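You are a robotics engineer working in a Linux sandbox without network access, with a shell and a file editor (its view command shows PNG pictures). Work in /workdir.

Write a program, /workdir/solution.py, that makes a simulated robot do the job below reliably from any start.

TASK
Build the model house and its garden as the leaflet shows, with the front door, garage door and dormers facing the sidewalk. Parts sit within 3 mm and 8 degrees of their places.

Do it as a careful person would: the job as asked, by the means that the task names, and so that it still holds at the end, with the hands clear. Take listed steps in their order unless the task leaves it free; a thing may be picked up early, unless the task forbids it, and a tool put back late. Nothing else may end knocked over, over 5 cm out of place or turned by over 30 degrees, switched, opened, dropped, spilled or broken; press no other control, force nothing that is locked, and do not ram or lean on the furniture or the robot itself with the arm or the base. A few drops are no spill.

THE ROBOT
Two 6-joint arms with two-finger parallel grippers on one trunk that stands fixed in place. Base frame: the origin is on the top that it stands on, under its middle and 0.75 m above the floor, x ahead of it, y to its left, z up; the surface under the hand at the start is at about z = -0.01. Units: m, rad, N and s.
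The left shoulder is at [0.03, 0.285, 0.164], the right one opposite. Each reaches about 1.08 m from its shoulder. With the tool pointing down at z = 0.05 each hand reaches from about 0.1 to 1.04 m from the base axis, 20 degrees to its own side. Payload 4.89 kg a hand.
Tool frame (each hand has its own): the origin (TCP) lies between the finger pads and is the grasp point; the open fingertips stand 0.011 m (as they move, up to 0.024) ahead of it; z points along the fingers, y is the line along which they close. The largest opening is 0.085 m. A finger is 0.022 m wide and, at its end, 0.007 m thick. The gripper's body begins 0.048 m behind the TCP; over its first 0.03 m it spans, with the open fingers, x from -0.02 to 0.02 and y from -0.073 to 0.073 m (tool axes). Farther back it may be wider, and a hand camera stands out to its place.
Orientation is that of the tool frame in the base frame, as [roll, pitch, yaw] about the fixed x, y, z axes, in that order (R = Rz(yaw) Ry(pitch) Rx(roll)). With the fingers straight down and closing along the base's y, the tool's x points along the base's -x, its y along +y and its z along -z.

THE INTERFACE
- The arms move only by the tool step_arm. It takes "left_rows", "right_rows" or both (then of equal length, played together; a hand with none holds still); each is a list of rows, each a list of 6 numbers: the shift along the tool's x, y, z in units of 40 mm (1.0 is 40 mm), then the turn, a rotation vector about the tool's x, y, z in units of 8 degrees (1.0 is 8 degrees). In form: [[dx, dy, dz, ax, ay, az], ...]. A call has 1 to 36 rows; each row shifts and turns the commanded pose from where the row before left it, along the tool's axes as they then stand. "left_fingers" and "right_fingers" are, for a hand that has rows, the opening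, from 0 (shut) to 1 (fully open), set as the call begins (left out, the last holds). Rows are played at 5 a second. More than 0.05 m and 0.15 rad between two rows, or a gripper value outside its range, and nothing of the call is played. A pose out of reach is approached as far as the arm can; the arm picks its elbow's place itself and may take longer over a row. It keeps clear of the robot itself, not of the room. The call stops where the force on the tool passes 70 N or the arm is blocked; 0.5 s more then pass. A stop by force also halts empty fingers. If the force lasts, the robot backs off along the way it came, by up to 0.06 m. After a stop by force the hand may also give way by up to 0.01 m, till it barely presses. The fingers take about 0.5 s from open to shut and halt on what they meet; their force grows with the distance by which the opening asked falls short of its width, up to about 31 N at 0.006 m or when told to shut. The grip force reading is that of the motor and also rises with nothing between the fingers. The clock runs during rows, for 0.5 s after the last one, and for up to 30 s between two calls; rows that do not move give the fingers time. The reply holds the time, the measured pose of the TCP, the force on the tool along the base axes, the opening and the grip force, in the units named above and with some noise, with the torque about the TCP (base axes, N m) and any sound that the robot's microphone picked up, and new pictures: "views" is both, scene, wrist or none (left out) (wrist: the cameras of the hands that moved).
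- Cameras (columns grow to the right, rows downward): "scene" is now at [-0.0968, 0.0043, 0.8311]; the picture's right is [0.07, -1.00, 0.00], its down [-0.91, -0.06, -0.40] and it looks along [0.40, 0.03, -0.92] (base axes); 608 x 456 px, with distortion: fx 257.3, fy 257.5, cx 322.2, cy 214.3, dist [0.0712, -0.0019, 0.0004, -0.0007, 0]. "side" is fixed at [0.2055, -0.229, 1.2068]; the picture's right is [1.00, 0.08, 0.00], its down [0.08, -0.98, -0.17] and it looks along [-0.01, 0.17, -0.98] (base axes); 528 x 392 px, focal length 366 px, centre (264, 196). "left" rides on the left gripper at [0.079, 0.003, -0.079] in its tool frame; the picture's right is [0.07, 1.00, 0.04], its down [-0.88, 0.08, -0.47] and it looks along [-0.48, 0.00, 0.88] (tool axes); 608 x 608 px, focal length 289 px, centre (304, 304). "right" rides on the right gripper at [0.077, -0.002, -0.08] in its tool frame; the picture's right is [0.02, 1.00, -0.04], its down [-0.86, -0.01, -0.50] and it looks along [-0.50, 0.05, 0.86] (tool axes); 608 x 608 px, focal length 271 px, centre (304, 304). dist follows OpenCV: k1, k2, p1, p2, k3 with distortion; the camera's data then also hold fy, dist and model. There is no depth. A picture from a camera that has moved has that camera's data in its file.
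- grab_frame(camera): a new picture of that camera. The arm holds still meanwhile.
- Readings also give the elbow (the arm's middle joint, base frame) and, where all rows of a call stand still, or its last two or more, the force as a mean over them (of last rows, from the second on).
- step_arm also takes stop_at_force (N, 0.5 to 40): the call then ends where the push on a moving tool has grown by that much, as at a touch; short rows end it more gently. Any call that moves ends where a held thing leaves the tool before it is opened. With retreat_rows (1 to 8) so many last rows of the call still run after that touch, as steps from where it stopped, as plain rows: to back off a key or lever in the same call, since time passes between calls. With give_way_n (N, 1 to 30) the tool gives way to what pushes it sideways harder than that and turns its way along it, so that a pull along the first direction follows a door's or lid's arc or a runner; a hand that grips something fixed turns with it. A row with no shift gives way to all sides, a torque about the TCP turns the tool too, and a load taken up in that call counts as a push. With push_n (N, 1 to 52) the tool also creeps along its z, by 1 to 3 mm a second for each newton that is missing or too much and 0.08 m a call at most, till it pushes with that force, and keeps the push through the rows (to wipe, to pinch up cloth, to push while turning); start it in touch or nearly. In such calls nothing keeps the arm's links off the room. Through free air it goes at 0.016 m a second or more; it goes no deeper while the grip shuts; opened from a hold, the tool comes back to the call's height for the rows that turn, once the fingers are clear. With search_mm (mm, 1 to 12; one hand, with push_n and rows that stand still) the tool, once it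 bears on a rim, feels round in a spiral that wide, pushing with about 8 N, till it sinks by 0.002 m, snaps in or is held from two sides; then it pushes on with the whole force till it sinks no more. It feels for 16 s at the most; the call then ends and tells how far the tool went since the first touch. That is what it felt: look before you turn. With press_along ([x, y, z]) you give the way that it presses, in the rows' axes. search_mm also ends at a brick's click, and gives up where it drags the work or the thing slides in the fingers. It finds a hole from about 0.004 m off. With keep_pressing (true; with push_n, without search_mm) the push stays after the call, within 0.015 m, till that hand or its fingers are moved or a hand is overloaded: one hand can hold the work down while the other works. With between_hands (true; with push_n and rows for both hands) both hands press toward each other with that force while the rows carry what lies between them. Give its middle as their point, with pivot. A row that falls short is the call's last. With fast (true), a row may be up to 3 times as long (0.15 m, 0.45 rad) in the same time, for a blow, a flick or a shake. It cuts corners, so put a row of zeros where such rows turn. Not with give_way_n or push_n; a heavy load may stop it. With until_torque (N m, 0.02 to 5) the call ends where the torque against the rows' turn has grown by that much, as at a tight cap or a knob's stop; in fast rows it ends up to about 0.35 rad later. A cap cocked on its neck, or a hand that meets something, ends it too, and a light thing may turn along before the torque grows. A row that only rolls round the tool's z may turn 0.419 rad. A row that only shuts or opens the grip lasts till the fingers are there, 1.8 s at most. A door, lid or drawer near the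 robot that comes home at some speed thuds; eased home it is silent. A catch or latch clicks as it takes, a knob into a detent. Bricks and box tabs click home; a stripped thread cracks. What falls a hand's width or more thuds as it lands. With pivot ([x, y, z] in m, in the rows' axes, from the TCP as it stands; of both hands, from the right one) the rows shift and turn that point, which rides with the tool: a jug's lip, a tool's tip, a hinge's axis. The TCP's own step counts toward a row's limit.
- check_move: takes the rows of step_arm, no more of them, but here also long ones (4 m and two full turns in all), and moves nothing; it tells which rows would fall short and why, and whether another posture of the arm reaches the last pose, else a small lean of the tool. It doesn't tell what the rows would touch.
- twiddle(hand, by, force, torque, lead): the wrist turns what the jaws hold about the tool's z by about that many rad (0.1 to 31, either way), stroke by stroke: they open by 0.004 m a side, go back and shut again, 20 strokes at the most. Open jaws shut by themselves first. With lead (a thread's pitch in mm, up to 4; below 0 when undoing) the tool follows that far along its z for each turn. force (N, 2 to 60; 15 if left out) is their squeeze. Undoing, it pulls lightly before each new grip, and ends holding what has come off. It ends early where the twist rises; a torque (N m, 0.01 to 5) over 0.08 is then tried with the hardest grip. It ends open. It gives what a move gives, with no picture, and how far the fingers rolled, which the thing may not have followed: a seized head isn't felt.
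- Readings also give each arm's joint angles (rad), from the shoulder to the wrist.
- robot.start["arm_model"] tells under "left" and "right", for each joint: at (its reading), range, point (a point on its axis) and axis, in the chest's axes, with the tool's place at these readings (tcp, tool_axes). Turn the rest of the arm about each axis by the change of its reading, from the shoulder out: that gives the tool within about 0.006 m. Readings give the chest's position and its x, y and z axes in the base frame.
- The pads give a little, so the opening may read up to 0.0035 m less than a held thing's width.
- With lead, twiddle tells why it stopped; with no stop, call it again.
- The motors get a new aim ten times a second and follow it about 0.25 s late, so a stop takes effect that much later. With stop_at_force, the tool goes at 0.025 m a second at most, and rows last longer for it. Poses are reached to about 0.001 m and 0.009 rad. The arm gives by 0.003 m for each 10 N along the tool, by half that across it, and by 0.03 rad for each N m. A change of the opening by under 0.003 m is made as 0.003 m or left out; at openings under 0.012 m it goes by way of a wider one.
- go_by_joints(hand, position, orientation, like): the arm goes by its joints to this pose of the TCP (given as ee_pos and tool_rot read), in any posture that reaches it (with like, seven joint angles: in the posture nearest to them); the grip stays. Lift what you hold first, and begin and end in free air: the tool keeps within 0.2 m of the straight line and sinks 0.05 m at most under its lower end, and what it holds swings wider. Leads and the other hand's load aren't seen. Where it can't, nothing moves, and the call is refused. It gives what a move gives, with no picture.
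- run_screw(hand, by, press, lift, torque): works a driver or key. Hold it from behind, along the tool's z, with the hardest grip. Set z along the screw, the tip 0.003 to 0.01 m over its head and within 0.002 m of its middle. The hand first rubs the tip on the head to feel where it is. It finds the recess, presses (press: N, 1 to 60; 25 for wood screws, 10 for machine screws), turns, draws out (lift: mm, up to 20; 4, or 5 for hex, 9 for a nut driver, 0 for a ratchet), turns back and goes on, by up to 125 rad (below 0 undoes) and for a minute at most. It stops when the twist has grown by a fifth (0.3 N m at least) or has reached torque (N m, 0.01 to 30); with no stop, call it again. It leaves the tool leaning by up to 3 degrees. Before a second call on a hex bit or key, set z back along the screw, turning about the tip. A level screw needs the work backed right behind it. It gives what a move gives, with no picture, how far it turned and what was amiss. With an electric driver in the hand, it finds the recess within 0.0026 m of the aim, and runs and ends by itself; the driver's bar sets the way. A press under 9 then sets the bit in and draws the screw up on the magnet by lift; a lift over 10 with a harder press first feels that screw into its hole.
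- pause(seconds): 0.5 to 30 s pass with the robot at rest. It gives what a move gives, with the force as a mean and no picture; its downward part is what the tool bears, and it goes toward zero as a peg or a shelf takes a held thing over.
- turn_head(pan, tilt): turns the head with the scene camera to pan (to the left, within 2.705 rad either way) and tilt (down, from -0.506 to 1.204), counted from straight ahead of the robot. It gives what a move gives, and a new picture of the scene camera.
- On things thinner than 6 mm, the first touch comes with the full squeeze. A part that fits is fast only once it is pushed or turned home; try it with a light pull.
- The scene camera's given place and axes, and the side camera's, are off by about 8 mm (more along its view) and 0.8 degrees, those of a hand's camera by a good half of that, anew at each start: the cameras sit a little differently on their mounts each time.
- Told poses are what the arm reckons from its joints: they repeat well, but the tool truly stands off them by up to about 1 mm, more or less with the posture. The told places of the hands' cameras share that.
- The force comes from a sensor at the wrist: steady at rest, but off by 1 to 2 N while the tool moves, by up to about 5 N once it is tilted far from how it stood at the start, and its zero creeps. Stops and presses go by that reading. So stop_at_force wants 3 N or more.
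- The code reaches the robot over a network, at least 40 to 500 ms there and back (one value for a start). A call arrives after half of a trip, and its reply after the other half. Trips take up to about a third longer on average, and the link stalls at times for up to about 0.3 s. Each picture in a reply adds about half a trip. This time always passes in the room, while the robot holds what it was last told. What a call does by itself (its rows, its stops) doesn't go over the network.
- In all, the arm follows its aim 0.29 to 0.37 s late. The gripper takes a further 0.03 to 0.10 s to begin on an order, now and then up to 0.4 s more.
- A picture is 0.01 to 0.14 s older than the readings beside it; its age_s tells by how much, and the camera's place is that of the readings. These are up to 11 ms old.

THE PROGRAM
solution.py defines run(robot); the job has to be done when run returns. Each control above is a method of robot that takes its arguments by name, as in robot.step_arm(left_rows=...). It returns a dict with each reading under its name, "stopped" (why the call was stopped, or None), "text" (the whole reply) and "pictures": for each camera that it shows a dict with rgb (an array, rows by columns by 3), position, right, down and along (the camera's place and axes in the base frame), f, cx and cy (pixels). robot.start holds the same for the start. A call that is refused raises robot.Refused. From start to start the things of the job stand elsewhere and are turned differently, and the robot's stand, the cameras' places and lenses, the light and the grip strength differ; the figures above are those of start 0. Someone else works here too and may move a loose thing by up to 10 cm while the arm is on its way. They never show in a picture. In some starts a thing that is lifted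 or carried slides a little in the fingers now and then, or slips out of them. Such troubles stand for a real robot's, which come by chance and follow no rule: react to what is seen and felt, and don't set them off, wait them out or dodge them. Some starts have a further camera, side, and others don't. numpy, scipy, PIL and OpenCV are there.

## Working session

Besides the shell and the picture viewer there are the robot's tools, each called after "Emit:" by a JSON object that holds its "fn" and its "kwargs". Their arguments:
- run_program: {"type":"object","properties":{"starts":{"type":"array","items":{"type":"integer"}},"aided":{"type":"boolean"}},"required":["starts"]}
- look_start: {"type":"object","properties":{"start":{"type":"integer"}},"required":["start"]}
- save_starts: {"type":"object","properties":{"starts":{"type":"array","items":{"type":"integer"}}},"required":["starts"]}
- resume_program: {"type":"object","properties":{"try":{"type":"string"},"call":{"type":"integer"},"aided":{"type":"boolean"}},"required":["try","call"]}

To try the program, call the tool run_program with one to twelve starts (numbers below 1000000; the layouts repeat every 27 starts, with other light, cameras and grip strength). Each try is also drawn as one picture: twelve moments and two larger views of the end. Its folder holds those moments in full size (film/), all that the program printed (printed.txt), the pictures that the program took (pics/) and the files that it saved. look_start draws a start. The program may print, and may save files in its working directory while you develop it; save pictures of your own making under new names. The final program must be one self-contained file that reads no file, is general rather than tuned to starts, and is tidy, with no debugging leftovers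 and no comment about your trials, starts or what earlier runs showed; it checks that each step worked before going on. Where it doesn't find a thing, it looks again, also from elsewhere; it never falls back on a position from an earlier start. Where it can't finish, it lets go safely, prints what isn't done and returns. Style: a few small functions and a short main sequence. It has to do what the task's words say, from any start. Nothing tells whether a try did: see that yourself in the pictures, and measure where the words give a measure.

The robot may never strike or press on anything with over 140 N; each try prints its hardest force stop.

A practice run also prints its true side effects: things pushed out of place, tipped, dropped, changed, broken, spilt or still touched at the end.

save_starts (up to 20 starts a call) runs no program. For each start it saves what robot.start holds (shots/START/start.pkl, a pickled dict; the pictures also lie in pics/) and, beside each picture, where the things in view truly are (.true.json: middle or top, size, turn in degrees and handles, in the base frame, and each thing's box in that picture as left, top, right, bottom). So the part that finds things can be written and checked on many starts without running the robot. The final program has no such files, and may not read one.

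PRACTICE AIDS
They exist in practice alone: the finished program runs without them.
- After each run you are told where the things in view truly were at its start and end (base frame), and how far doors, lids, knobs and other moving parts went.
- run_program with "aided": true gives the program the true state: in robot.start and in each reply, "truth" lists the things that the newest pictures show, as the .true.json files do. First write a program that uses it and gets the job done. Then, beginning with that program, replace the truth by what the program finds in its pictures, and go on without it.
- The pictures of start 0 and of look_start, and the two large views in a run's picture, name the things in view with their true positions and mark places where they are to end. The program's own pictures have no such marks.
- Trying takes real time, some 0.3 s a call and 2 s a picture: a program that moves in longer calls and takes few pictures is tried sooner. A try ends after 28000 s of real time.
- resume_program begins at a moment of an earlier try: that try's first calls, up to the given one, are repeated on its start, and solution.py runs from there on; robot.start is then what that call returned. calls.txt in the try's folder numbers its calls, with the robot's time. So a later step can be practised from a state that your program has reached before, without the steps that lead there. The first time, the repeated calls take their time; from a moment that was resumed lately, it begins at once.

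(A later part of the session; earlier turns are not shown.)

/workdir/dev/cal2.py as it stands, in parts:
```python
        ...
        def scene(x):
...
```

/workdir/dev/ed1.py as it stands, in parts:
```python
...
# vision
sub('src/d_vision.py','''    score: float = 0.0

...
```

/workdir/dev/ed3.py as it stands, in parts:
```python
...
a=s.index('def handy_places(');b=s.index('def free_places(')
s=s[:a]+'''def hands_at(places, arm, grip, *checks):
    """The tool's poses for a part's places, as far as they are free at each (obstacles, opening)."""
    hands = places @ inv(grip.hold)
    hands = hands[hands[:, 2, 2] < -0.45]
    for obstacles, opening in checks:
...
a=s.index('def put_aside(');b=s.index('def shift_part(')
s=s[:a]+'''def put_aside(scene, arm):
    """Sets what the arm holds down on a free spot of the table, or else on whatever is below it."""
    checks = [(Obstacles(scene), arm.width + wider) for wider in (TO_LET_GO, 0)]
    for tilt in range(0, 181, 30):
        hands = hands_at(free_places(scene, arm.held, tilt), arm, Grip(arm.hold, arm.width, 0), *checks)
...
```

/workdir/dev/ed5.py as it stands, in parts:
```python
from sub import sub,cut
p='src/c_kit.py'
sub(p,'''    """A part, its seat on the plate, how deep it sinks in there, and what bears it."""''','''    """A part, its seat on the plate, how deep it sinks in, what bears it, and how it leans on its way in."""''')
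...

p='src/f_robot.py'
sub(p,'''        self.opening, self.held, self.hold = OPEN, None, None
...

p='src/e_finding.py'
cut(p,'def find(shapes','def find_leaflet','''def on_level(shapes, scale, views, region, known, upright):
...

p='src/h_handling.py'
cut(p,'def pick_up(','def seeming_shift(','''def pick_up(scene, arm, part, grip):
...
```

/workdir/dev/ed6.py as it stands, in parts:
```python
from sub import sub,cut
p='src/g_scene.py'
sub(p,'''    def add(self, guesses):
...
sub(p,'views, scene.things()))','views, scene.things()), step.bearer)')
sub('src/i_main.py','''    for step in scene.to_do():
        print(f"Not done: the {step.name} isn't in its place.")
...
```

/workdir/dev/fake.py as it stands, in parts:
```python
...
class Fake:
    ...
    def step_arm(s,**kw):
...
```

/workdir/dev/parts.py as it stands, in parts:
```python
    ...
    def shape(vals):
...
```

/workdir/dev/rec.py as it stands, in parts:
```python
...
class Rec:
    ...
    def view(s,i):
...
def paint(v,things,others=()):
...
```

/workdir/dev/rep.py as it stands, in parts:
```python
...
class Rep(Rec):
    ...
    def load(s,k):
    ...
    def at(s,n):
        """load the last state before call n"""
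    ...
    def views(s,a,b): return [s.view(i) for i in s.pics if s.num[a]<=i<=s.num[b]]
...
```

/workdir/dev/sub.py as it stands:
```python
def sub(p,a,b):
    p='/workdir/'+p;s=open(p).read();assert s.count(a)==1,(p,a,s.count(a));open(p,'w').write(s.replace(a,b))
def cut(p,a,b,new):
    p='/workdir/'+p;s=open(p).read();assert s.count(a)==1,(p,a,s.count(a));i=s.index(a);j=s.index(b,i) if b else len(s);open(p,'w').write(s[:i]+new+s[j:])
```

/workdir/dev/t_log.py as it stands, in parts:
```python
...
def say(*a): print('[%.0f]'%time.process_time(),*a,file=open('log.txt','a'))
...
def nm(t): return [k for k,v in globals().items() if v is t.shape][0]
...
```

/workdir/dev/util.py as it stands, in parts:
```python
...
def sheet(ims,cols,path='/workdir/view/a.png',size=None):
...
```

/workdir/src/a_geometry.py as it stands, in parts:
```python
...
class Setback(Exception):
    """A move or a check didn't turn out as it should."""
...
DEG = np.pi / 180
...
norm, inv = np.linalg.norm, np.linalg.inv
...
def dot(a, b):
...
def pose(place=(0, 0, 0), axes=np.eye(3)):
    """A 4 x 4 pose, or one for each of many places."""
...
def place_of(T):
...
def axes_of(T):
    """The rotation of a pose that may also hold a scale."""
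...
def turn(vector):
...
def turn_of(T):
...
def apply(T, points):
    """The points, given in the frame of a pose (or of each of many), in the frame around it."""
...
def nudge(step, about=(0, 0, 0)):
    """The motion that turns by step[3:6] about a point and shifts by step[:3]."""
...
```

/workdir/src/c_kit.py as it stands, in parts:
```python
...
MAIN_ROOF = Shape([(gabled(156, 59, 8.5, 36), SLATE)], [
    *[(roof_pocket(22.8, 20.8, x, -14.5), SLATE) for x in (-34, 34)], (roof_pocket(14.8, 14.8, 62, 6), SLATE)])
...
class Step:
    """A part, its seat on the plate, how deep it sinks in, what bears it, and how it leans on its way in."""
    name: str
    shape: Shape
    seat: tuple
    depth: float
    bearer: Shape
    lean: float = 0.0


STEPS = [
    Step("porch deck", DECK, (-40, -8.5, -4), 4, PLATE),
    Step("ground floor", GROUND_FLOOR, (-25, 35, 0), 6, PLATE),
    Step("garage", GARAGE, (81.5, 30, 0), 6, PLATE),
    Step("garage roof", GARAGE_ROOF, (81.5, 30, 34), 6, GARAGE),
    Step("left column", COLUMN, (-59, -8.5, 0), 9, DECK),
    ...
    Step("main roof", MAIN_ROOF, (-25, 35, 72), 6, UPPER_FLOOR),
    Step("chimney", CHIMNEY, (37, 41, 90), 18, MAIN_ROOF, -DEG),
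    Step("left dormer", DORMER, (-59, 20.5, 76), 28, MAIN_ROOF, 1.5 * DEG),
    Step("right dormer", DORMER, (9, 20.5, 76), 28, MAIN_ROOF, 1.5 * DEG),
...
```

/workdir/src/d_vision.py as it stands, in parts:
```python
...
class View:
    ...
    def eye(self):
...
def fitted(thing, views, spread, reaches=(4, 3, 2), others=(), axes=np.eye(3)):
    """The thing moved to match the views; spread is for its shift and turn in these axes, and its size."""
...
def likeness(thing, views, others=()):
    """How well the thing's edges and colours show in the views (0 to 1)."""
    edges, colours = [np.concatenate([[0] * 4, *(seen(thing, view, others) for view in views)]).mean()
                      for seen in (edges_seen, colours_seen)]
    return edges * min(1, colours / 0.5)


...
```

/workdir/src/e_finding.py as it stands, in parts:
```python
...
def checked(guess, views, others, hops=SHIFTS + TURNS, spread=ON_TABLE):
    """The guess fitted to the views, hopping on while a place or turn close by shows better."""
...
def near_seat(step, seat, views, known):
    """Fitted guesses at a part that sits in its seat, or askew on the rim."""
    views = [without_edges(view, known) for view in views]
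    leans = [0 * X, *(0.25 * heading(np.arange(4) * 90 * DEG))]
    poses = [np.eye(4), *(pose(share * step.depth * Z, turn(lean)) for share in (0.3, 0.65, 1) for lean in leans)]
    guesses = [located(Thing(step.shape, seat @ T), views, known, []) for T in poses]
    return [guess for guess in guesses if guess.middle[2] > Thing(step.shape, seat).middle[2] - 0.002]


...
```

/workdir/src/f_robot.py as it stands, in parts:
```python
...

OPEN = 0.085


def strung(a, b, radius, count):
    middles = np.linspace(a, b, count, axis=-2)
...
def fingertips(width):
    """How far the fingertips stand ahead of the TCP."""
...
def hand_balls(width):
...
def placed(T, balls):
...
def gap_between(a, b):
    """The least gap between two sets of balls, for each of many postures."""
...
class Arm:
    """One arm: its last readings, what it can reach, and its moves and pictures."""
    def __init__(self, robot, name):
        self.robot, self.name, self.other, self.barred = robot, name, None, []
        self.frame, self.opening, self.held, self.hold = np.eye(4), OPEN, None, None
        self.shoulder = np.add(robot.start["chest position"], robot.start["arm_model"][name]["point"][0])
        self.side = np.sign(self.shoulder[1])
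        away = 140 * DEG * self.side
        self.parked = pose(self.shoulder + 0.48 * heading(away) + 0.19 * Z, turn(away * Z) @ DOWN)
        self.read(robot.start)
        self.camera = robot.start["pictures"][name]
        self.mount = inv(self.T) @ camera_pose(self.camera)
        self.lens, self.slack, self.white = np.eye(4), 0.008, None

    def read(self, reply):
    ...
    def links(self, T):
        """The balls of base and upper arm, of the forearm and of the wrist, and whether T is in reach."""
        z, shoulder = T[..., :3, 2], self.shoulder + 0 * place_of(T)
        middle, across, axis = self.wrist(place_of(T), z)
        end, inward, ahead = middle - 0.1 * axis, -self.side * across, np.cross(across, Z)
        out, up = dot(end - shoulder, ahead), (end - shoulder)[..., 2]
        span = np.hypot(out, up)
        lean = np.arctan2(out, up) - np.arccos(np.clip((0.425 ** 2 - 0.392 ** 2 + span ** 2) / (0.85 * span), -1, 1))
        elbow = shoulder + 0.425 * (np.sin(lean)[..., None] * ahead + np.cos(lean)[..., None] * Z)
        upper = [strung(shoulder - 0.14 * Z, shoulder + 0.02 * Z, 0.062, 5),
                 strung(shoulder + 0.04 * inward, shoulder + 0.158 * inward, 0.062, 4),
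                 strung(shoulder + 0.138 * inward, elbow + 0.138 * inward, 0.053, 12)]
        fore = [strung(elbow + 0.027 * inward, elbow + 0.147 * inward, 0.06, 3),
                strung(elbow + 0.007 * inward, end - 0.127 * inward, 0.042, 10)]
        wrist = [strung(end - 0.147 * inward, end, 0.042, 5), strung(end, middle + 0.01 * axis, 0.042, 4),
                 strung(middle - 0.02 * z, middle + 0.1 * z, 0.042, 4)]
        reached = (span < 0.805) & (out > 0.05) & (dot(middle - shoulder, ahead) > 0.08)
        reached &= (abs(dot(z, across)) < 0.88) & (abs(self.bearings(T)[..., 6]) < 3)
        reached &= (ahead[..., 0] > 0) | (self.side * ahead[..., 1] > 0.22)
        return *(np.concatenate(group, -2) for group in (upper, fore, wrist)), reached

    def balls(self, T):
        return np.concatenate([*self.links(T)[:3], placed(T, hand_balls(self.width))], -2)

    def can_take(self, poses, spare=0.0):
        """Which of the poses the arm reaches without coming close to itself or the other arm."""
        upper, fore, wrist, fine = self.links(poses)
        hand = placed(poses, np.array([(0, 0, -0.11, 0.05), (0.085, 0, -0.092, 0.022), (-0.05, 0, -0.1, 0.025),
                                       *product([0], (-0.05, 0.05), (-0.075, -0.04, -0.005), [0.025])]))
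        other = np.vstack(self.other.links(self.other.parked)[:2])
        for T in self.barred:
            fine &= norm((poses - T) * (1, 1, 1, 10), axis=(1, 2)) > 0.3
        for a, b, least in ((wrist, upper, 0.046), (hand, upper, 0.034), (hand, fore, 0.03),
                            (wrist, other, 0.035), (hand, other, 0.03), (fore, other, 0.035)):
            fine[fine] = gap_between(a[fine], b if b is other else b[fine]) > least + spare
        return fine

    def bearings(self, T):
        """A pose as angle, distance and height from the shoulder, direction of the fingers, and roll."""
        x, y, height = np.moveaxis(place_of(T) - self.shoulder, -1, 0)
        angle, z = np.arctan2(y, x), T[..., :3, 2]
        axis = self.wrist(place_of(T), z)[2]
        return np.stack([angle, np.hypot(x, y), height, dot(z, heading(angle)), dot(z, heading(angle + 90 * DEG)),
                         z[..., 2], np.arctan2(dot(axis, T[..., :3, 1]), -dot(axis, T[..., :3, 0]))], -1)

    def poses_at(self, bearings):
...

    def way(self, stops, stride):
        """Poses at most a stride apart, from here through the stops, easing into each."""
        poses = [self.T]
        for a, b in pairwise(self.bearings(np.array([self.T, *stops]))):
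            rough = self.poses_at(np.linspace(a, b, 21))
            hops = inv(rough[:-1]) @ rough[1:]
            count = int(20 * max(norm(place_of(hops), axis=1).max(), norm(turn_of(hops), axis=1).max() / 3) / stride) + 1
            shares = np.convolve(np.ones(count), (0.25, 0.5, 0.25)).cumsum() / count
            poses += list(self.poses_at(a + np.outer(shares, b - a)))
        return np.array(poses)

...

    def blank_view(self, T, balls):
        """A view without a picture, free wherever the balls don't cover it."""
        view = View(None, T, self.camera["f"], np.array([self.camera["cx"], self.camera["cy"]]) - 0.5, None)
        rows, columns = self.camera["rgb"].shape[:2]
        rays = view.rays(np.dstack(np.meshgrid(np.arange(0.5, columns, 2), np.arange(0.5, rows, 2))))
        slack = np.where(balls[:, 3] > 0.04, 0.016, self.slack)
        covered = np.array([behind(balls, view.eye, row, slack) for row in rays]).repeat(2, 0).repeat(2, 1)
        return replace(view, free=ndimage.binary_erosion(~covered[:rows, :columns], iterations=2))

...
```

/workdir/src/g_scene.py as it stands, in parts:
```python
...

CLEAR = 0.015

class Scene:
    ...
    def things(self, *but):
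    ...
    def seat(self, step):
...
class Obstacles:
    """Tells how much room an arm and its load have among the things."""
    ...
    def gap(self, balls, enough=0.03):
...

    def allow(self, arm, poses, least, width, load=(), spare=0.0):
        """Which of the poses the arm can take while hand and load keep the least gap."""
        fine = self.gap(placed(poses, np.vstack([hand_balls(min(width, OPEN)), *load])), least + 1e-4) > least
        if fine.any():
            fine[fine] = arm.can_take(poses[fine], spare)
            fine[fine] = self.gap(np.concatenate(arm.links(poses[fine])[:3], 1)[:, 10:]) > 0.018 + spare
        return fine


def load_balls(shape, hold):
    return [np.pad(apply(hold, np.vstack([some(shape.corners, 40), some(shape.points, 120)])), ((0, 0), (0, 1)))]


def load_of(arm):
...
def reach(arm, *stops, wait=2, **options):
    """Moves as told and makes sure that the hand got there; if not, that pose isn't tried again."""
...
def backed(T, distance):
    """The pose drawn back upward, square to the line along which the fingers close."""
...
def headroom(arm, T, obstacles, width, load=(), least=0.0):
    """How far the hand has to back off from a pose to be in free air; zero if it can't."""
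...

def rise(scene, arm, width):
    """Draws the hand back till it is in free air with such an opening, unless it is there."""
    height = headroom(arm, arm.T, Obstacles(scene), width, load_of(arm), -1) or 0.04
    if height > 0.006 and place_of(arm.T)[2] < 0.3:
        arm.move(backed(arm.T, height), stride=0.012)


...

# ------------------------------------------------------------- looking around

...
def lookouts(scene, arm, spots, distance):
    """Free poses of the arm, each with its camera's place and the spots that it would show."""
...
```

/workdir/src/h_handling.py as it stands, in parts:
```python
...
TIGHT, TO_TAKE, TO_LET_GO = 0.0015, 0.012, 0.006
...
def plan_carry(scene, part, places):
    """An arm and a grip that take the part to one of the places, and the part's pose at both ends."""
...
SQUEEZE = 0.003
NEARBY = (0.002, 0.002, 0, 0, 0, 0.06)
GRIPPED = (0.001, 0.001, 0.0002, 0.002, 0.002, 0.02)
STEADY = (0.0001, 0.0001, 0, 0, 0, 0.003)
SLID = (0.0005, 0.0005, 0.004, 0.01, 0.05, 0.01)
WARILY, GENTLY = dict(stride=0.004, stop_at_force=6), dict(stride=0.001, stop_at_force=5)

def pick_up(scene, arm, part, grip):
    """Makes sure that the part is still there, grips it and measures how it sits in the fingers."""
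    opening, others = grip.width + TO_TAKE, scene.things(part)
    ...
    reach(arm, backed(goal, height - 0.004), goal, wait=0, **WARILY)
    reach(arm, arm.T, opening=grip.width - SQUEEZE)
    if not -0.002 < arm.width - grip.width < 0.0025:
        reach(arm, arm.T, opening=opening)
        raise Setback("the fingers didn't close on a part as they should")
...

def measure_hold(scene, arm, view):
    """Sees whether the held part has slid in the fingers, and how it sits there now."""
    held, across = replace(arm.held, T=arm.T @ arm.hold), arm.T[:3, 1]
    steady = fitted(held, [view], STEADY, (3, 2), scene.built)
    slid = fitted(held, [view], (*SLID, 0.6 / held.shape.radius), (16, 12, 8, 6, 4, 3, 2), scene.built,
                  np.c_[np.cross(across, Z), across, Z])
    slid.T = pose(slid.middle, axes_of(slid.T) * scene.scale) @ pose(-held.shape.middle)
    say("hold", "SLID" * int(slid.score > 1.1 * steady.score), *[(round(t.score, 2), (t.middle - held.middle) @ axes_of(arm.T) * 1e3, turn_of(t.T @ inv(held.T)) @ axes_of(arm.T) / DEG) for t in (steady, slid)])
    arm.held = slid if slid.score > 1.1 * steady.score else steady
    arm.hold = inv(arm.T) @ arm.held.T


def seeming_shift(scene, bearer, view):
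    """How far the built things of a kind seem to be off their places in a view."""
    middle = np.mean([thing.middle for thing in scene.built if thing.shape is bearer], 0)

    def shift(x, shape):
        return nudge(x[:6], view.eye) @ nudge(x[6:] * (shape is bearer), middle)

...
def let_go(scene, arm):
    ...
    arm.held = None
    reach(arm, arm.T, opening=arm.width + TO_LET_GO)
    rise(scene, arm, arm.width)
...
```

View /workdir/view/b.png

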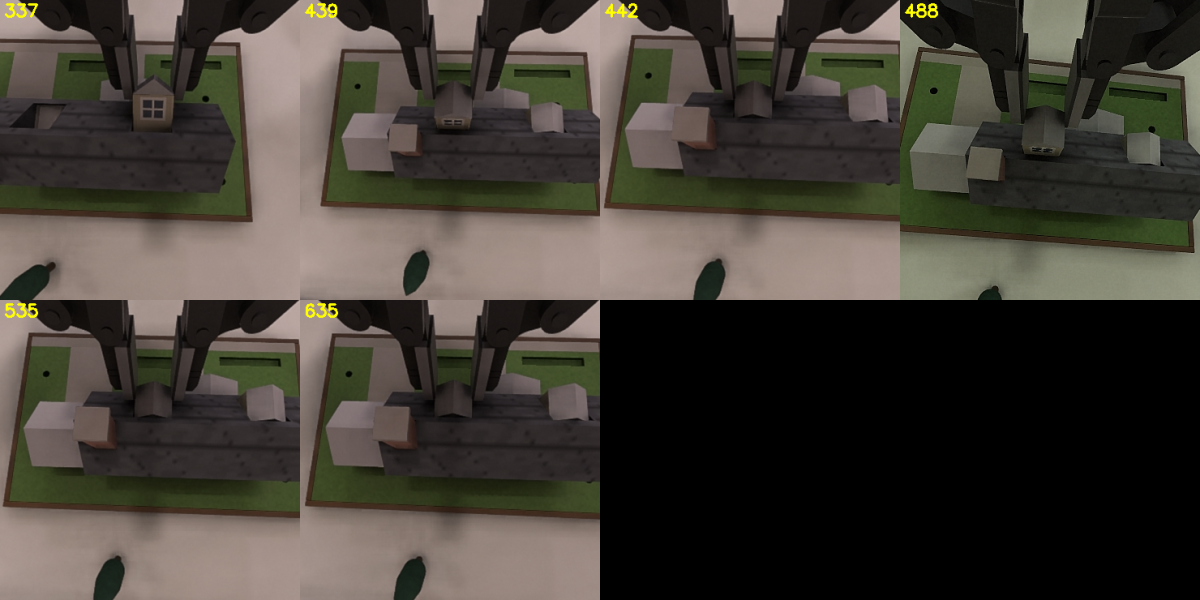

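```bash
cd /workdir/dev
cat > q13.py <<'E'
from rep import *
def why(sc,arm,T,w):
    P=T[None];upper,fore,wrist,fine=arm.links(P);ob=Obstacles(sc)
    hand = placed(P, np.array([(0, 0, -0.11, 0.05), (0.085, 0, -0.092, 0.022), (-0.05, 0, -0.1, 0.025),*product([0], (-0.05, 0.05), (-0.075, -0.04, -0.005), [0.025])]))
    other=np.vstack(arm.other.links(arm.other.parked)[:2])
    m=[gap_between(a,b)[0]-l for a,b,l in((wrist, upper, 0.046), (hand, upper, 0.034), (hand, fore, 0.03),(wrist, other, 0.035), (hand, other, 0.03), (fore, other, 0.035))]
    return bool(fine[0]),(np.r_[m,ob.gap(placed(P,hand_balls(w)))[0],ob.gap(np.concatenate(arm.links(P)[:3],1)[:,10:])[0]-.018]*1e3).round().astype(int).tolist()
if __name__=='__main__':
  for run,n,h in (('014_start117',106,'left'),('014_start112',110,'right'),('014_start120',280,'right')):
    r=Rep(run,n+40);k=min(k for k,i in enumerate(r.states) if i>r.num[n]);r.load(k);sc=r.scene;arm=r.A[h]
    if n<200: sc.unknown=.1
    print(run,arm.bearings(arm.T).round(2),why(sc,arm,arm.T,OPEN))
    if n==280:
        part=[t for t in sc.loose if t.shape is MAIN_ROOF][0];arm,g,a,b=plan_carry(sc,part,sc.seat(STEPS[8])@MAIN_ROOF.turns);H=a@inv(g.hold)
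        H=backed(H,headroom(arm,H,Obstacles(sc),g.width+TO_TAKE));print(arm.name,g.cost,arm.bearings(H).round(2),why(sc,arm,H,g.width+TO_TAKE),why(sc,arm,H,OPEN))
        for T in arm.way([H],.06): print(T[:3,3].round(2),why(sc,arm,T,OPEN))
E
python3 q13.py
```

```text
014_start117 [-0.83  0.86  0.08 -0.01  0.17 -0.98  1.61] (False, [251, 307, 72, 376, 431, 376, 134, 12])
014_start112 [-2.45  0.48  0.19  0.    0.01 -1.   -0.29] (True, [251, 291, 87, 913, 1050, 709, 246, 12])
014_start120 [-2.45  0.48  0.19  0.   -0.   -1.   -0.29] (True, [251, 291, 87, 914, 1050, 708, 352, 12])
right 0.4794949313107886 [ 1.27  0.83 -0.13  0.    0.   -1.    0.22] (True, [251, 367, 87, 105, 84, 241, 17, 12]) (True, [251, 367, 87, 105, 84, 241, 27, 12])
[-0.31 -0.73  0.36] (True, [251, 291, 87, 914, 1050, 708, 352, 12])
[-0.3  -0.73  0.36] (True, [251, 292, 87, 920, 1055, 709, 350, 12])
[-0.29 -0.76  0.35] (True, [251, 293, 87, 939, 1070, 709, 346, 12])
[-0.27 -0.79  0.35] (True, [251, 296, 87, 963, 1089, 710, 340, 12])
[-0.25 -0.81  0.34] (True, [251, 298, 87, 987, 1106, 712, 333, 12])
[-0.22 -0.84  0.33] (True, [251, 300, 87, 1009, 1123, 715, 327, 12])
[-0.19 -0.87  0.33] (True, [251, 302, 87, 1031, 1139, 719, 321, 12])
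[-0.16 -0.89  0.32] (True, [251, 305, 87, 1052, 1154, 723, 315, 12])
[-0.13 -0.91  0.31] (True, [251, 307, 87, 1072, 1168, 728, 309, 12])
[-0.1  -0.93  0.31] (True, [251, 310, 87, 1091, 1180, 734, 303, 12])
[-0.06 -0.95  0.3 ] (True, [251, 312, 87, 1108, 1191, 740, 296, 12])
[-0.03 -0.96  0.3 ] (True, [251, 315, 87, 1124, 1201, 746, 290, 12])
[ 0.01 -0.97  0.29] (True, [251, 317, 87, 1139, 1209, 753, 284, 12])
[ 0.05 -0.98  0.28] (True, [251, 320, 87, 1153, 1216, 759, 278, 12])
[ 0.09 -0.99  0.28] (True, [251, 322, 87, 1165, 1221, 766, 272, 12])
[ 0.13 -0.99  0.27] (True, [251, 325, 87, 1175, 1225, 772, 266, 12])
[ 0.17 -0.99  0.27] (True, [251, 328, 87, 1184, 1227, 779, 259, 12])
[ 0.22 -0.99  0.26] (True, [251, 330, 87, 1189, 1228, 784, 253, 12])
[ 0.26 -0.98  0.25] (True, [251, 333, 87, 1188, 1226, 784, 247, 12])
[ 0.3  -0.97  0.25] (True, [251, 336, 87, 1185, 1223, 781, 241, 12])
[ 0.34 -0.96  0.24] (True, [251, 338, 87, 1180, 1219, 778, 235, 12])
[ 0.38 -0.94  0.23] (True, [251, 340, 87, 1173, 1212, 773, 229, 12])
[ 0.42 -0.92  0.23] (True, [251, 343, 87, 1165, 1204, 769, 222, 12])
[ 0.46 -0.9   0.22] (True, [251, 345, 87, 1155, 1193, 763, 216, 12])
[ 0.5  -0.88  0.22] (True, [251, 348, 87, 1143, 1182, 757, 210, 12])
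[ 0.54 -0.85  0.21] (True, [251, 350, 87, 1130, 1168, 750, 204, 12])
[ 0.57 -0.82  0.2 ] (True, [251, 352, 87, 1114, 1152, 742, 7, -4])
[ 0.61 -0.78  0.2 ] (True, [251, 354, 87, 1098, 1135, 734, -16, -32])
[ 0.64 -0.75  0.19] (True, [251, 356, 87, 1079, 1115, 724, -26, -56])
[ 0.67 -0.71  0.19] (True, [251, 358, 87, 1059, 1094, 714, -32, -50])
[ 0.69 -0.67  0.18] (True, [251, 360, 87, 1036, 1071, 702, -19, -51])
[ 0.71 -0.62  0.17] (True, [251, 362, 87, 1013, 1046, 690, -12, -46])
[ 0.73 -0.58  0.17] (True, [251, 363, 87, 987, 1020, 677, -10, -52])
[ 0.75 -0.53  0.16] (True, [251, 364, 87, 961, 991, 663, -13, -51])
[ 0.76 -0.48  0.15] (True, [251, 366, 87, 932, 961, 649, -17, -51])
[ 0.77 -0.43  0.15] (True, [251, 367, 87, 902, 929, 633, -9, -52])
[ 0.78 -0.38  0.14] (True, [251, 368, 87, 870, 896, 617, -13, -54])
[ 0.78 -0.33  0.14] (True, [251, 368, 87, 838, 860, 600, -13, -52])
[ 0.78 -0.28  0.13] (True, [251, 369, 87, 803, 824, 582, -13, -46])
[ 0.77 -0.22  0.12] (True, [251, 369, 87, 768, 785, 564, -8, -50])
[ 0.76 -0.17  0.12] (True, [251, 369, 87, 731, 745, 545, -25, -55])
[ 0.75 -0.12  0.11] (True, [251, 369, 87, 693, 703, 526, -31, -58])
[ 0.73 -0.07  0.1 ] (True, [251, 369, 87, 652, 660, 507, -18, -43])
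[ 0.71 -0.02  0.1 ] (True, [251, 370, 87, 609, 616, 488, -19, -39])
[0.69 0.03 0.09] (True, [251, 370, 87, 564, 570, 469, -34, -56])
[0.66 0.08 0.09] (True, [251, 369, 87, 518, 523, 450, -33, -36])
[0.62 0.13 0.08] (True, [251, 369, 87, 472, 475, 432, -12, -7])
[0.59 0.17 0.07] (True, [251, 369, 87, 424, 425, 415, -10, 12])
[0.55 0.21 0.07] (True, [251, 369, 87, 374, 372, 400, 24, 12])
[0.51 0.25 0.06] (True, [251, 369, 87, 325, 316, 386, 56, 12])
[0.46 0.29 0.06] (True, [251, 368, 87, 274, 259, 374, 49, 12])
[0.41 0.32 0.05] (True, [251, 368, 87, 223, 201, 345, 43, 12])
[0.36 0.35 0.04] (True, [251, 367, 87, 165, 142, 294, 9, 12])
[0.32 0.37 0.04] (True, [251, 367, 87, 120, 99, 254, 18, 12])
[0.31 0.38 0.04] (True, [251, 367, 87, 105, 84, 241, 27, 12])
```

```bash
cd /workdir/dev; cp -r ../src /tmp/src_014; python3 - <<'E'
from sub import *
F='src/f_robot.py';G='src/g_scene.py'
sub(F,'and of the wrist, and whether T is in reach."""','and of the wrist, and how well T is in reach."""')
cut(F,"        reached = (span < 0.805)","    def balls(",'''        leeway = np.min([0.809 - span, out - 0.046, dot(middle - shoulder, ahead) - 0.076,
                         (0.9 - abs(dot(z, across))) / 5, (3.02 - abs(self.bearings(T)[..., 6])) / 5,
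                         np.maximum(ahead[..., 0], self.side * ahead[..., 1] - 0.2) / 5], 0)
        return *(np.concatenate(group, -2) for group in (upper, fore, wrist)), leeway

''')
cut(F,"    def can_take(","    def bearings(",'''    def leeway(self, poses):
        """How far each pose is from the end of the arm's reach, or from too close to itself or the other arm."""
        upper, fore, wrist, leeway = self.links(poses)
        hand, other = placed(poses, ROUGH_HAND), np.vstack(self.other.links(self.other.parked)[:2])
        for a, b, least in ((wrist, upper, 0.046), (hand, upper, 0.034), (hand, fore, 0.03),
                            (wrist, other, 0.035), (hand, other, 0.03), (fore, other, 0.035)):
            leeway = np.minimum(leeway, gap_between(a, b) - least)
        return leeway

''')
sub(F,"OPEN = 0.085\n","""OPEN = 0.085
ROUGH_HAND = np.array([(0, 0, -0.11, 0.05), (0.085, 0, -0.092, 0.022), (-0.05, 0, -0.1, 0.025),
                       *product([0], (-0.05, 0.05), (-0.075, -0.04, -0.005), [0.025])])
""")
cut(F,"    def way(","    def blank_view(",'''    def way(self, a, b, stride):
        """Poses at most a stride apart that lead from one pose to another, easing out and in."""
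        a, b = self.bearings(np.array([a, b]))
        rough = self.poses_at(np.linspace(a, b, 21))
        hops = inv(rough[:-1]) @ rough[1:]
        count = int(20 * max(norm(place_of(hops), axis=1).max(), norm(turn_of(hops), axis=1).max() / 3) / stride) + 1
        shares = np.convolve(np.ones(count), (0.25, 0.5, 0.25)).cumsum() / count
        return self.poses_at(a + np.outer(shares, b - a))

    def move(self, *stops, stride=0.047, opening=None, wait=0, **guards):
        """Sets the fingers, moves through the stops and stands for some rows; tells what cut that short."""
        poses = [self.T]
        if opening is not None and abs(min(opening, OPEN) - self.opening) > 1e-4:
            self.opening = float(np.clip(opening, 0.0005, OPEN))
            guards[self.name + "_fingers"] = self.opening / OPEN
            poses *= 4
        for stop in stops:
            poses += list(self.way(poses[-1], stop, stride))
        hops = [inv(a) @ b for a, b in pairwise(poses + poses[-1:] * wait)]
        rows = [np.r_[place_of(hop) / 0.04, turn_of(hop) / (8 * DEG)].round(9).tolist() for hop in hops]
        for first in range(0, len(rows), 36):
            reply = self.robot.step_arm(**{self.name + "_rows": rows[first:first + 36]}, **guards)
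            self.read(reply)
            if self.held and (self.width < self.opening + 0.0006 or "left the tool" in str(reply["stopped"])):
                self.held = None
                raise Setback("a part slipped out of the fingers")
            if reply["stopped"]:
                return reply["stopped"]
        return None

    def set_fingers(self, opening):
        self.move(opening=opening, wait=2)

''')
cut(G,"    def allow(","def load_balls(",'''    def hand_gap(self, poses, width, load=(), enough=0.03):
        return self.gap(placed(poses, np.vstack([hand_balls(min(width, OPEN)), *load])), enough)

    def leeway(self, arm, poses):
        return np.minimum(arm.leeway(poses), self.gap(np.concatenate(arm.links(poses)[:3], 1)[:, 10:]) - 0.018)

    def allow(self, arm, poses, least, width, load=(), spare=0.0):
        """Which of the poses the arm can take while hand and load keep the least gap."""
        fine = self.hand_gap(poses, width, load, abs(least) + 1e-4) > least
        for T in arm.barred:
            fine &= remoteness(poses, T) > 0.02
        if fine.any():
            fine[fine] = self.leeway(arm, poses[fine]) > spare
        return fine


def remoteness(poses, T):
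    """About how far the hand's parts have to go from one pose to others."""
    return norm((poses - T) * (0.1, 0.1, 0.1, 1), axis=(-2, -1))


''')
cut(G,"def rise(","# ------------------------------------------------------------- looking",'''def rise(scene, arm, opening):
    """Draws the hand back till it is in free air, also with such an opening."""
    poses, obstacles = backed(arm.T, np.arange(0, 0.2, 0.005)), Obstacles(scene)
    gaps = [obstacles.hand_gap(poses, width, load_of(arm)) for width in np.linspace(arm.width, opening, 4).round(3)]
    if steps := np.minimum(np.min(gaps, 0), CLEAR).argmax():
        arm.move(poses[steps], stride=0.012)


def route(arm, goal, clear):
    """Stops with clear stretches between: none, or ones higher up, or else ones found by chance from both ends."""
    ends = arm.bearings(np.array([arm.T, goal]))
    for height, distance in product(np.arange(ends[:, 2].min(), 0.25, 0.02), (None, 0.4)):
        stops = np.linspace(*ends, 4)
        stops[:, 2], stops[1:3, 1] = np.maximum(stops[:, 2], height), distance
        stops = [arm.T, *arm.poses_at(stops if distance else stops[::3]), goal]
        if all(clear(a, b, stride) for stride in (0.06, 0.008) for a, b in pairwise(stops)):
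            return stops
    chance, trees = np.random.default_rng(len(arm.barred)), ([[arm.T]], [[goal]])
    for side in (0, 1) * 1000:
        aim = ends[0] + chance.random() * (ends[1] - ends[0]) + chance.normal(size=7) * (0.2, 0, 0, 0.2, 0.2, 0, 0.5)
        aim[1:3] = chance.uniform((0.25, -0.1), (0.8, 0.35))
        chain = min(trees[side], key=lambda chain: remoteness(arm.poses_at(aim[None])[0], chain[-1]))
        stop = arm.poses_at(np.linspace(arm.bearings(chain[-1]), aim, 20))[chance.choice((1, 3, 8, 19))]
        if clear(chain[-1], stop):
            trees[side].append([*chain, stop])
            first, last = (min(tree, key=lambda chain: remoteness(stop, chain[-1])) for tree in trees)
            if clear(first[-1], last[-1]):
                return first + last[::-1]
    arm.barred.append(goal)
    raise Setback("no free way was found")


def travel(scene, arm, goal, opening=None):
    """Goes to the goal through free air, once the other arm is out of the way."""
    if norm(place_of(arm.other.T - arm.other.parked)) > 0.02 and goal is not arm.parked:
        travel(scene, arm.other, arm.other.parked)
    obstacles, load, width = Obstacles(scene), load_of(arm), opening or arm.width
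    rise(scene, arm, width)

    def room(poses):
        return np.array([obstacles.hand_gap(poses, width, load) - ROOMY, obstacles.leeway(arm, poses)])

    def clear(a, b, stride=0.008):
        way = arm.way(a, b, stride)
        needed = np.min([has + 0.12 * remoteness(way, end) - 0.003 for end, has in ends], 0)
        return (stride > 0.05 or clear(a, b, 0.06)) and (room(way) > np.minimum(needed, 0)).all()

    ends = [(end, room(end[None])) for end in (arm.T, goal)]
    stops = route(arm, goal, clear)
    for k in range(len(stops) - 2, 0, -1):
        if clear(stops[k - 1], stops[k + 1]):
            del stops[k]
    reach(arm, *stops[1:], opening=opening)


''')
sub(G,"CLEAR = 0.015","CLEAR, ROOMY = 0.015, 0.024")
H='src/h_handling.py'
sub(H,"reach(arm, arm.T, opening=grip.width - SQUEEZE)","arm.set_fingers(grip.width - SQUEEZE)")
sub(H,"reach(arm, arm.T, opening=opening)","arm.set_fingers(opening)")
sub(H,"reach(arm, arm.T, opening=arm.width + TO_LET_GO)","arm.set_fingers(arm.width + TO_LET_GO)")
E
cat > q14.py <<'E'
from rep import *
def fake_move(arm,*stops,stride=.047,opening=None,**k):
    n=0
    for s in stops: n+=len(arm.way(arm.T,s,stride));arm.T=s
    if opening: arm.width=arm.opening=min(opening,OPEN)
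    fake_move.last=(len(stops),n)
Arm.move=fake_move
if __name__=='__main__':
  for run,n,h in (('014_start117',106,'left'),('014_start112',110,'right'),('014_start120',280,'right')):
    r=Rep(run,n+40);k=min(k for k,i in enumerate(r.states) if i>r.num[n]);r.load(k);sc=r.scene;arm=r.A[h]
    if n<200: sc.unknown=.1
    O=[o[1] for o in lookouts(sc,arm,sc.top,.24)];rng=np.random.default_rng(1);O.sort(key=lambda T:arm.leeway(T[None])[0]);out=[]
    for k in range(24):
        g=arm.parked if k%3==0 else O[rng.integers(60)];t=time.time()
        try: travel(sc,arm,g,OPEN);out.append('%d/%d/%.1f'%(*fake_move.last,time.time()-t))
        except Setback: out.append('FAIL%.0f'%(time.time()-t))
    print(run,*out)
  travel(sc,arm,arm.parked)
  part=[t for t in sc.loose if t.shape is MAIN_ROOF][0];arm,g,a,b=plan_carry(sc,part,sc.seat(STEPS[8])@MAIN_ROOF.turns);H=a@inv(g.hold)
  t=time.time();travel(sc,arm,backed(H,headroom(arm,H,Obstacles(sc),g.width+TO_TAKE)),g.width+TO_TAKE);print(fake_move.last,time.time()-t)
E
python3 q14.py
```

```text
014_start117 4/59/6.3 2/39/0.4 1/5/0.1 2/35/0.3 2/41/0.3 1/11/0.3 2/48/0.7 2/44/0.7 3/52/0.6 1/10/0.1 2/51/0.8 1/24/0.3 3/48/0.5 2/54/0.6 1/14/0.4 2/46/0.4 2/44/0.4 1/23/0.4 3/54/1.5 2/47/0.6 1/22/0.4 4/61/1.3 2/46/0.4 1/12/0.2
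014_start112 1/3/0.1 2/43/0.4 2/24/0.4 3/67/1.4 2/46/0.8 1/33/0.7 2/55/0.8 2/51/1.1 1/20/0.3 3/64/1.6 2/49/1.0 1/34/0.8 2/49/0.5 2/48/0.4 2/40/0.4 2/48/0.4 2/35/0.3 1/16/0.2 2/42/0.5 2/52/1.0 1/27/0.3 3/60/1.3 2/40/0.3 1/11/0.2
014_start120 1/3/0.1 2/44/0.6 1/14/0.5 2/41/0.5 2/38/0.3 1/27/0.3 2/35/0.3 2/51/0.6 1/7/0.2 3/52/0.5 2/46/0.8 1/18/0.6 2/39/0.6 2/53/0.9 1/20/0.2 2/52/0.7 2/51/0.8 1/29/0.3 5/65/1.5 2/58/0.7 1/18/0.4 2/46/1.0 2/42/0.6 1/44/1.4
(3, 55) 1.3335943222045898
```

```bash
cd /workdir/dev; python3 - <<'E'
from sub import *
F='src/f_robot.py';H='src/h_handling.py';C='src/c_kit.py';M='src/i_main.py'
sub(F,"(hand, other, 0.03)","(hand, other, 0.033)")
sub(F,"        self.frame, self.opening, self.held, self.hold = np.eye(4), OPEN, None, None","        self.frame, self.opening, self.held, self.hold = np.eye(4), robot.start[name + \"_width\"], None, None")
cut(C,'    """A part, its seat','\n\nSTEPS','''    """A part, its seat on the plate, how deep it sinks in, and what bears it.

    A pocket in a slope has one higher wall, at its back (+) or front (-); a part that leaves
    the fingers little to hold in its seat is let go a small drop above it."""
    name: str
    shape: Shape
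    seat: tuple
    depth: float
    bearer: Shape
    wall: float = 0.0
    drop: float = 0.0
''')
sub(C,"18, MAIN_ROOF, -DEG)","5.5, MAIN_ROOF, wall=-12.5)")
s=open('/workdir/'+C).read().replace("28, MAIN_ROOF, 1.5 * DEG)","8.8, MAIN_ROOF, wall=19.4, drop=4.5)");open('/workdir/'+C,'w').write(s)
sub('src/e_finding.py',"pose(share * step.depth * Z, turn(lean)) for share","pose(share * (step.depth + abs(step.wall)) * Z, turn(lean)) for share")
sub('src/d_vision.py','''    """How well the thing's edges and colours show in the views (0 to 1)."""''','''    """How well the thing shows (0 to 1); a single view is a close one in the hand's shadow, so colour is left out."""''')
sub('src/d_vision.py',"return edges * min(1, colours / 0.5)","return edges * min(1, colours / 0.5) if len(views) > 1 else edges")
cut(H,"def measure_hold(","def seeming_shift(",'''def measure_hold(scene, arm, view):
    """Sees whether the held part has slid or swung in the fingers, and how it sits there now."""
    held, across = replace(arm.held, T=arm.T @ arm.hold), arm.T[:3, 1]
    pads, axes = apply(arm.T, (fingertips(arm.width) - 0.005) * Z), np.c_[np.cross(across, Z), across, Z]

    def slid(angle, spread):
        swung = replace(held, T=nudge(np.r_[0 * X, angle * DEG * across], pads) @ held.T)
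        found = fitted(swung, [view], (*spread, 0.6 / held.shape.radius), (16, 12, 8, 6, 4, 3, 2), scene.built, axes)
        return replace(found, T=pose(found.middle, axes_of(found.T) * scene.scale) @ pose(-held.shape.middle))

    options = [(1.1, fitted(held, [view], STEADY, (3, 2), scene.built)), (1, slid(0, SLID)),
               *((0.88, slid(way * angle, SWUNG)) for way in (-1, 1) for angle in (8, 17, 28, 40, 55))]
    arm.held = max(options, key=lambda option: option[0] * option[1].score)[1]
    say("hold", ["SAME", "SLID", *["SWUNG"] * 10][[o[1] for o in options].index(arm.held)], options[0][1].score, arm.held.score, (arm.held.middle - held.middle) @ axes_of(arm.T) * 1e3, turn_of(arm.held.T @ inv(held.T)) @ axes_of(arm.T) / DEG)
    arm.hold = inv(arm.T) @ arm.held.T


''')
sub(H,"WARILY, GENTLY","SWUNG = (0.002, 0.0005, 0.003, 0.01, 0.1, 0.01)\nWARILY, GENTLY")
E
cat > holds.py <<'E'
"""holds.py RUN..: replay of hold tracking"""
from rep import *
from util import sheet
import re
ims=[];last=[]
core.say=lambda *a:last.append(a)
for run in sys.argv[1:]:
    run,_,lim=run.partition(':');r=Rep(run,int(lim or 620));n=0;out=[];arm=None;count=0
    for l in open(f'../runs/{run}/log.txt'):
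        w=l.split()[1:]
        if w and w[0][0]=='#': n=int(w[0][1:])
        if n and n not in r.num: break
        if w[:1]==['hover']:
            r.at(n);sc=r.scene;v=r.view(r.num[n]);arm=r.hand(r.num[n]);part=min(sc.loose,key=lambda t:norm((t.middle-apply(arm.T,.02*Z))[:2]));o=sc.things(part);seen=checked(part,[v],o,[],NEARBY)
        if w[:1]==['gripped']:
            v=r.view(r.num[n]);arm.held=fitted(seen,[v],GRIPPED,others=o);arm.hold=inv(arm.T)@arm.held.T
        if w[:1]==['hold']:
            v=r.view(r.num[n]);measure_hold(sc,arm,v);a=last[-1];count+=1
            if (a[1]=='SWUNG' and abs(a[5][1])>3) or a[3]<.4:
                out.append('#%d %s %s %.2f>%.2f %.0fd'%(n,nm(part)[:4],a[1],a[2],a[3],a[5][1]))
                im=paint(v,[arm.held],sc.built)[190:360,219:389].copy();cv2.putText(im,run[-3:]+'#%d'%n,(2,12),0,.45,(255,255,0),1);ims.append(im)
    print(run,count,'; '.join(out),flush=True)
sheet(ims[:28],7)
E
timeout 570 python3 holds.py 014_start112:560 014_start110:520 014_start122
```

```text
014_start112 61 #513 DORM SWUNG 0.64>0.84 14d; #516 DORM SWUNG 0.54>0.86 27d; #519 DORM SWUNG 0.53>0.84 23d
014_start110 60 #319 DORM SWUNG 0.28>0.87 53d
014_start122 57 #384 HEDG SWUNG 0.44>0.57 10d
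```

View /workdir/view/a.png

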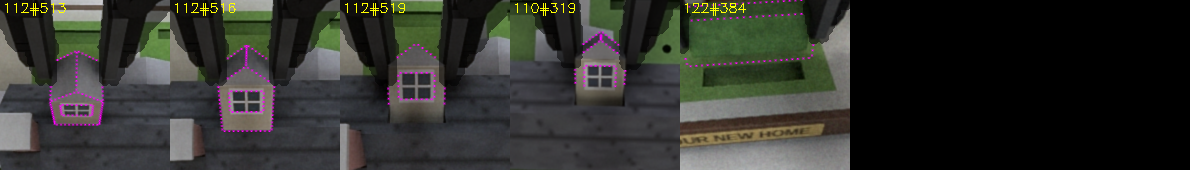

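```bash
cd /workdir/dev; sed -e "s/if (a\[1\]=='SWUNG' and abs(a\[5\]\[1\])>3) or a\[3\]<.4:/if nm(part)=='HEDGE':/; s/\[190:360,219:389\]/[170:370,184:424]/; s/ims\[:28\],7/ims[:20],5/; s/v=r.view(r.num\[n\]);measure_hold/if nm(part)!='HEDGE': continue\n            v=r.view(r.num[n]);measure_hold/" holds.py > q15.py; python3 q15.py 014_start122 014_start118 014_start121 014_start119 012_start6
```

```text
014_start122 3 #384 HEDG SWUNG 0.44>0.57 10d; #386 HEDG SLID 0.41>0.62 -1d; #389 HEDG SAME 0.64>0.64 -0d
014_start118 3 #339 HEDG SAME 0.74>0.74 -0d; #341 HEDG SLID 0.63>0.70 -2d; #344 HEDG SAME 0.71>0.71 0d
014_start121 4 #334 HEDG SLID 0.46>0.58 2d; #336 HEDG SLID 0.50>0.65 2d; #339 HEDG SLID 0.50>0.63 1d; #342 HEDG SAME 0.60>0.60 0d
014_start119 3 #330 HEDG SAME 0.59>0.59 -0d; #332 HEDG SAME 0.60>0.60 -0d; #335 HEDG SAME 0.63>0.63 -0d
012_start6 3 #447 HEDG SAME 0.53>0.53 0d; #449 HEDG SWUNG 0.48>0.63 -52d; #452 HEDG SLID 0.07>0.46 -0d
```

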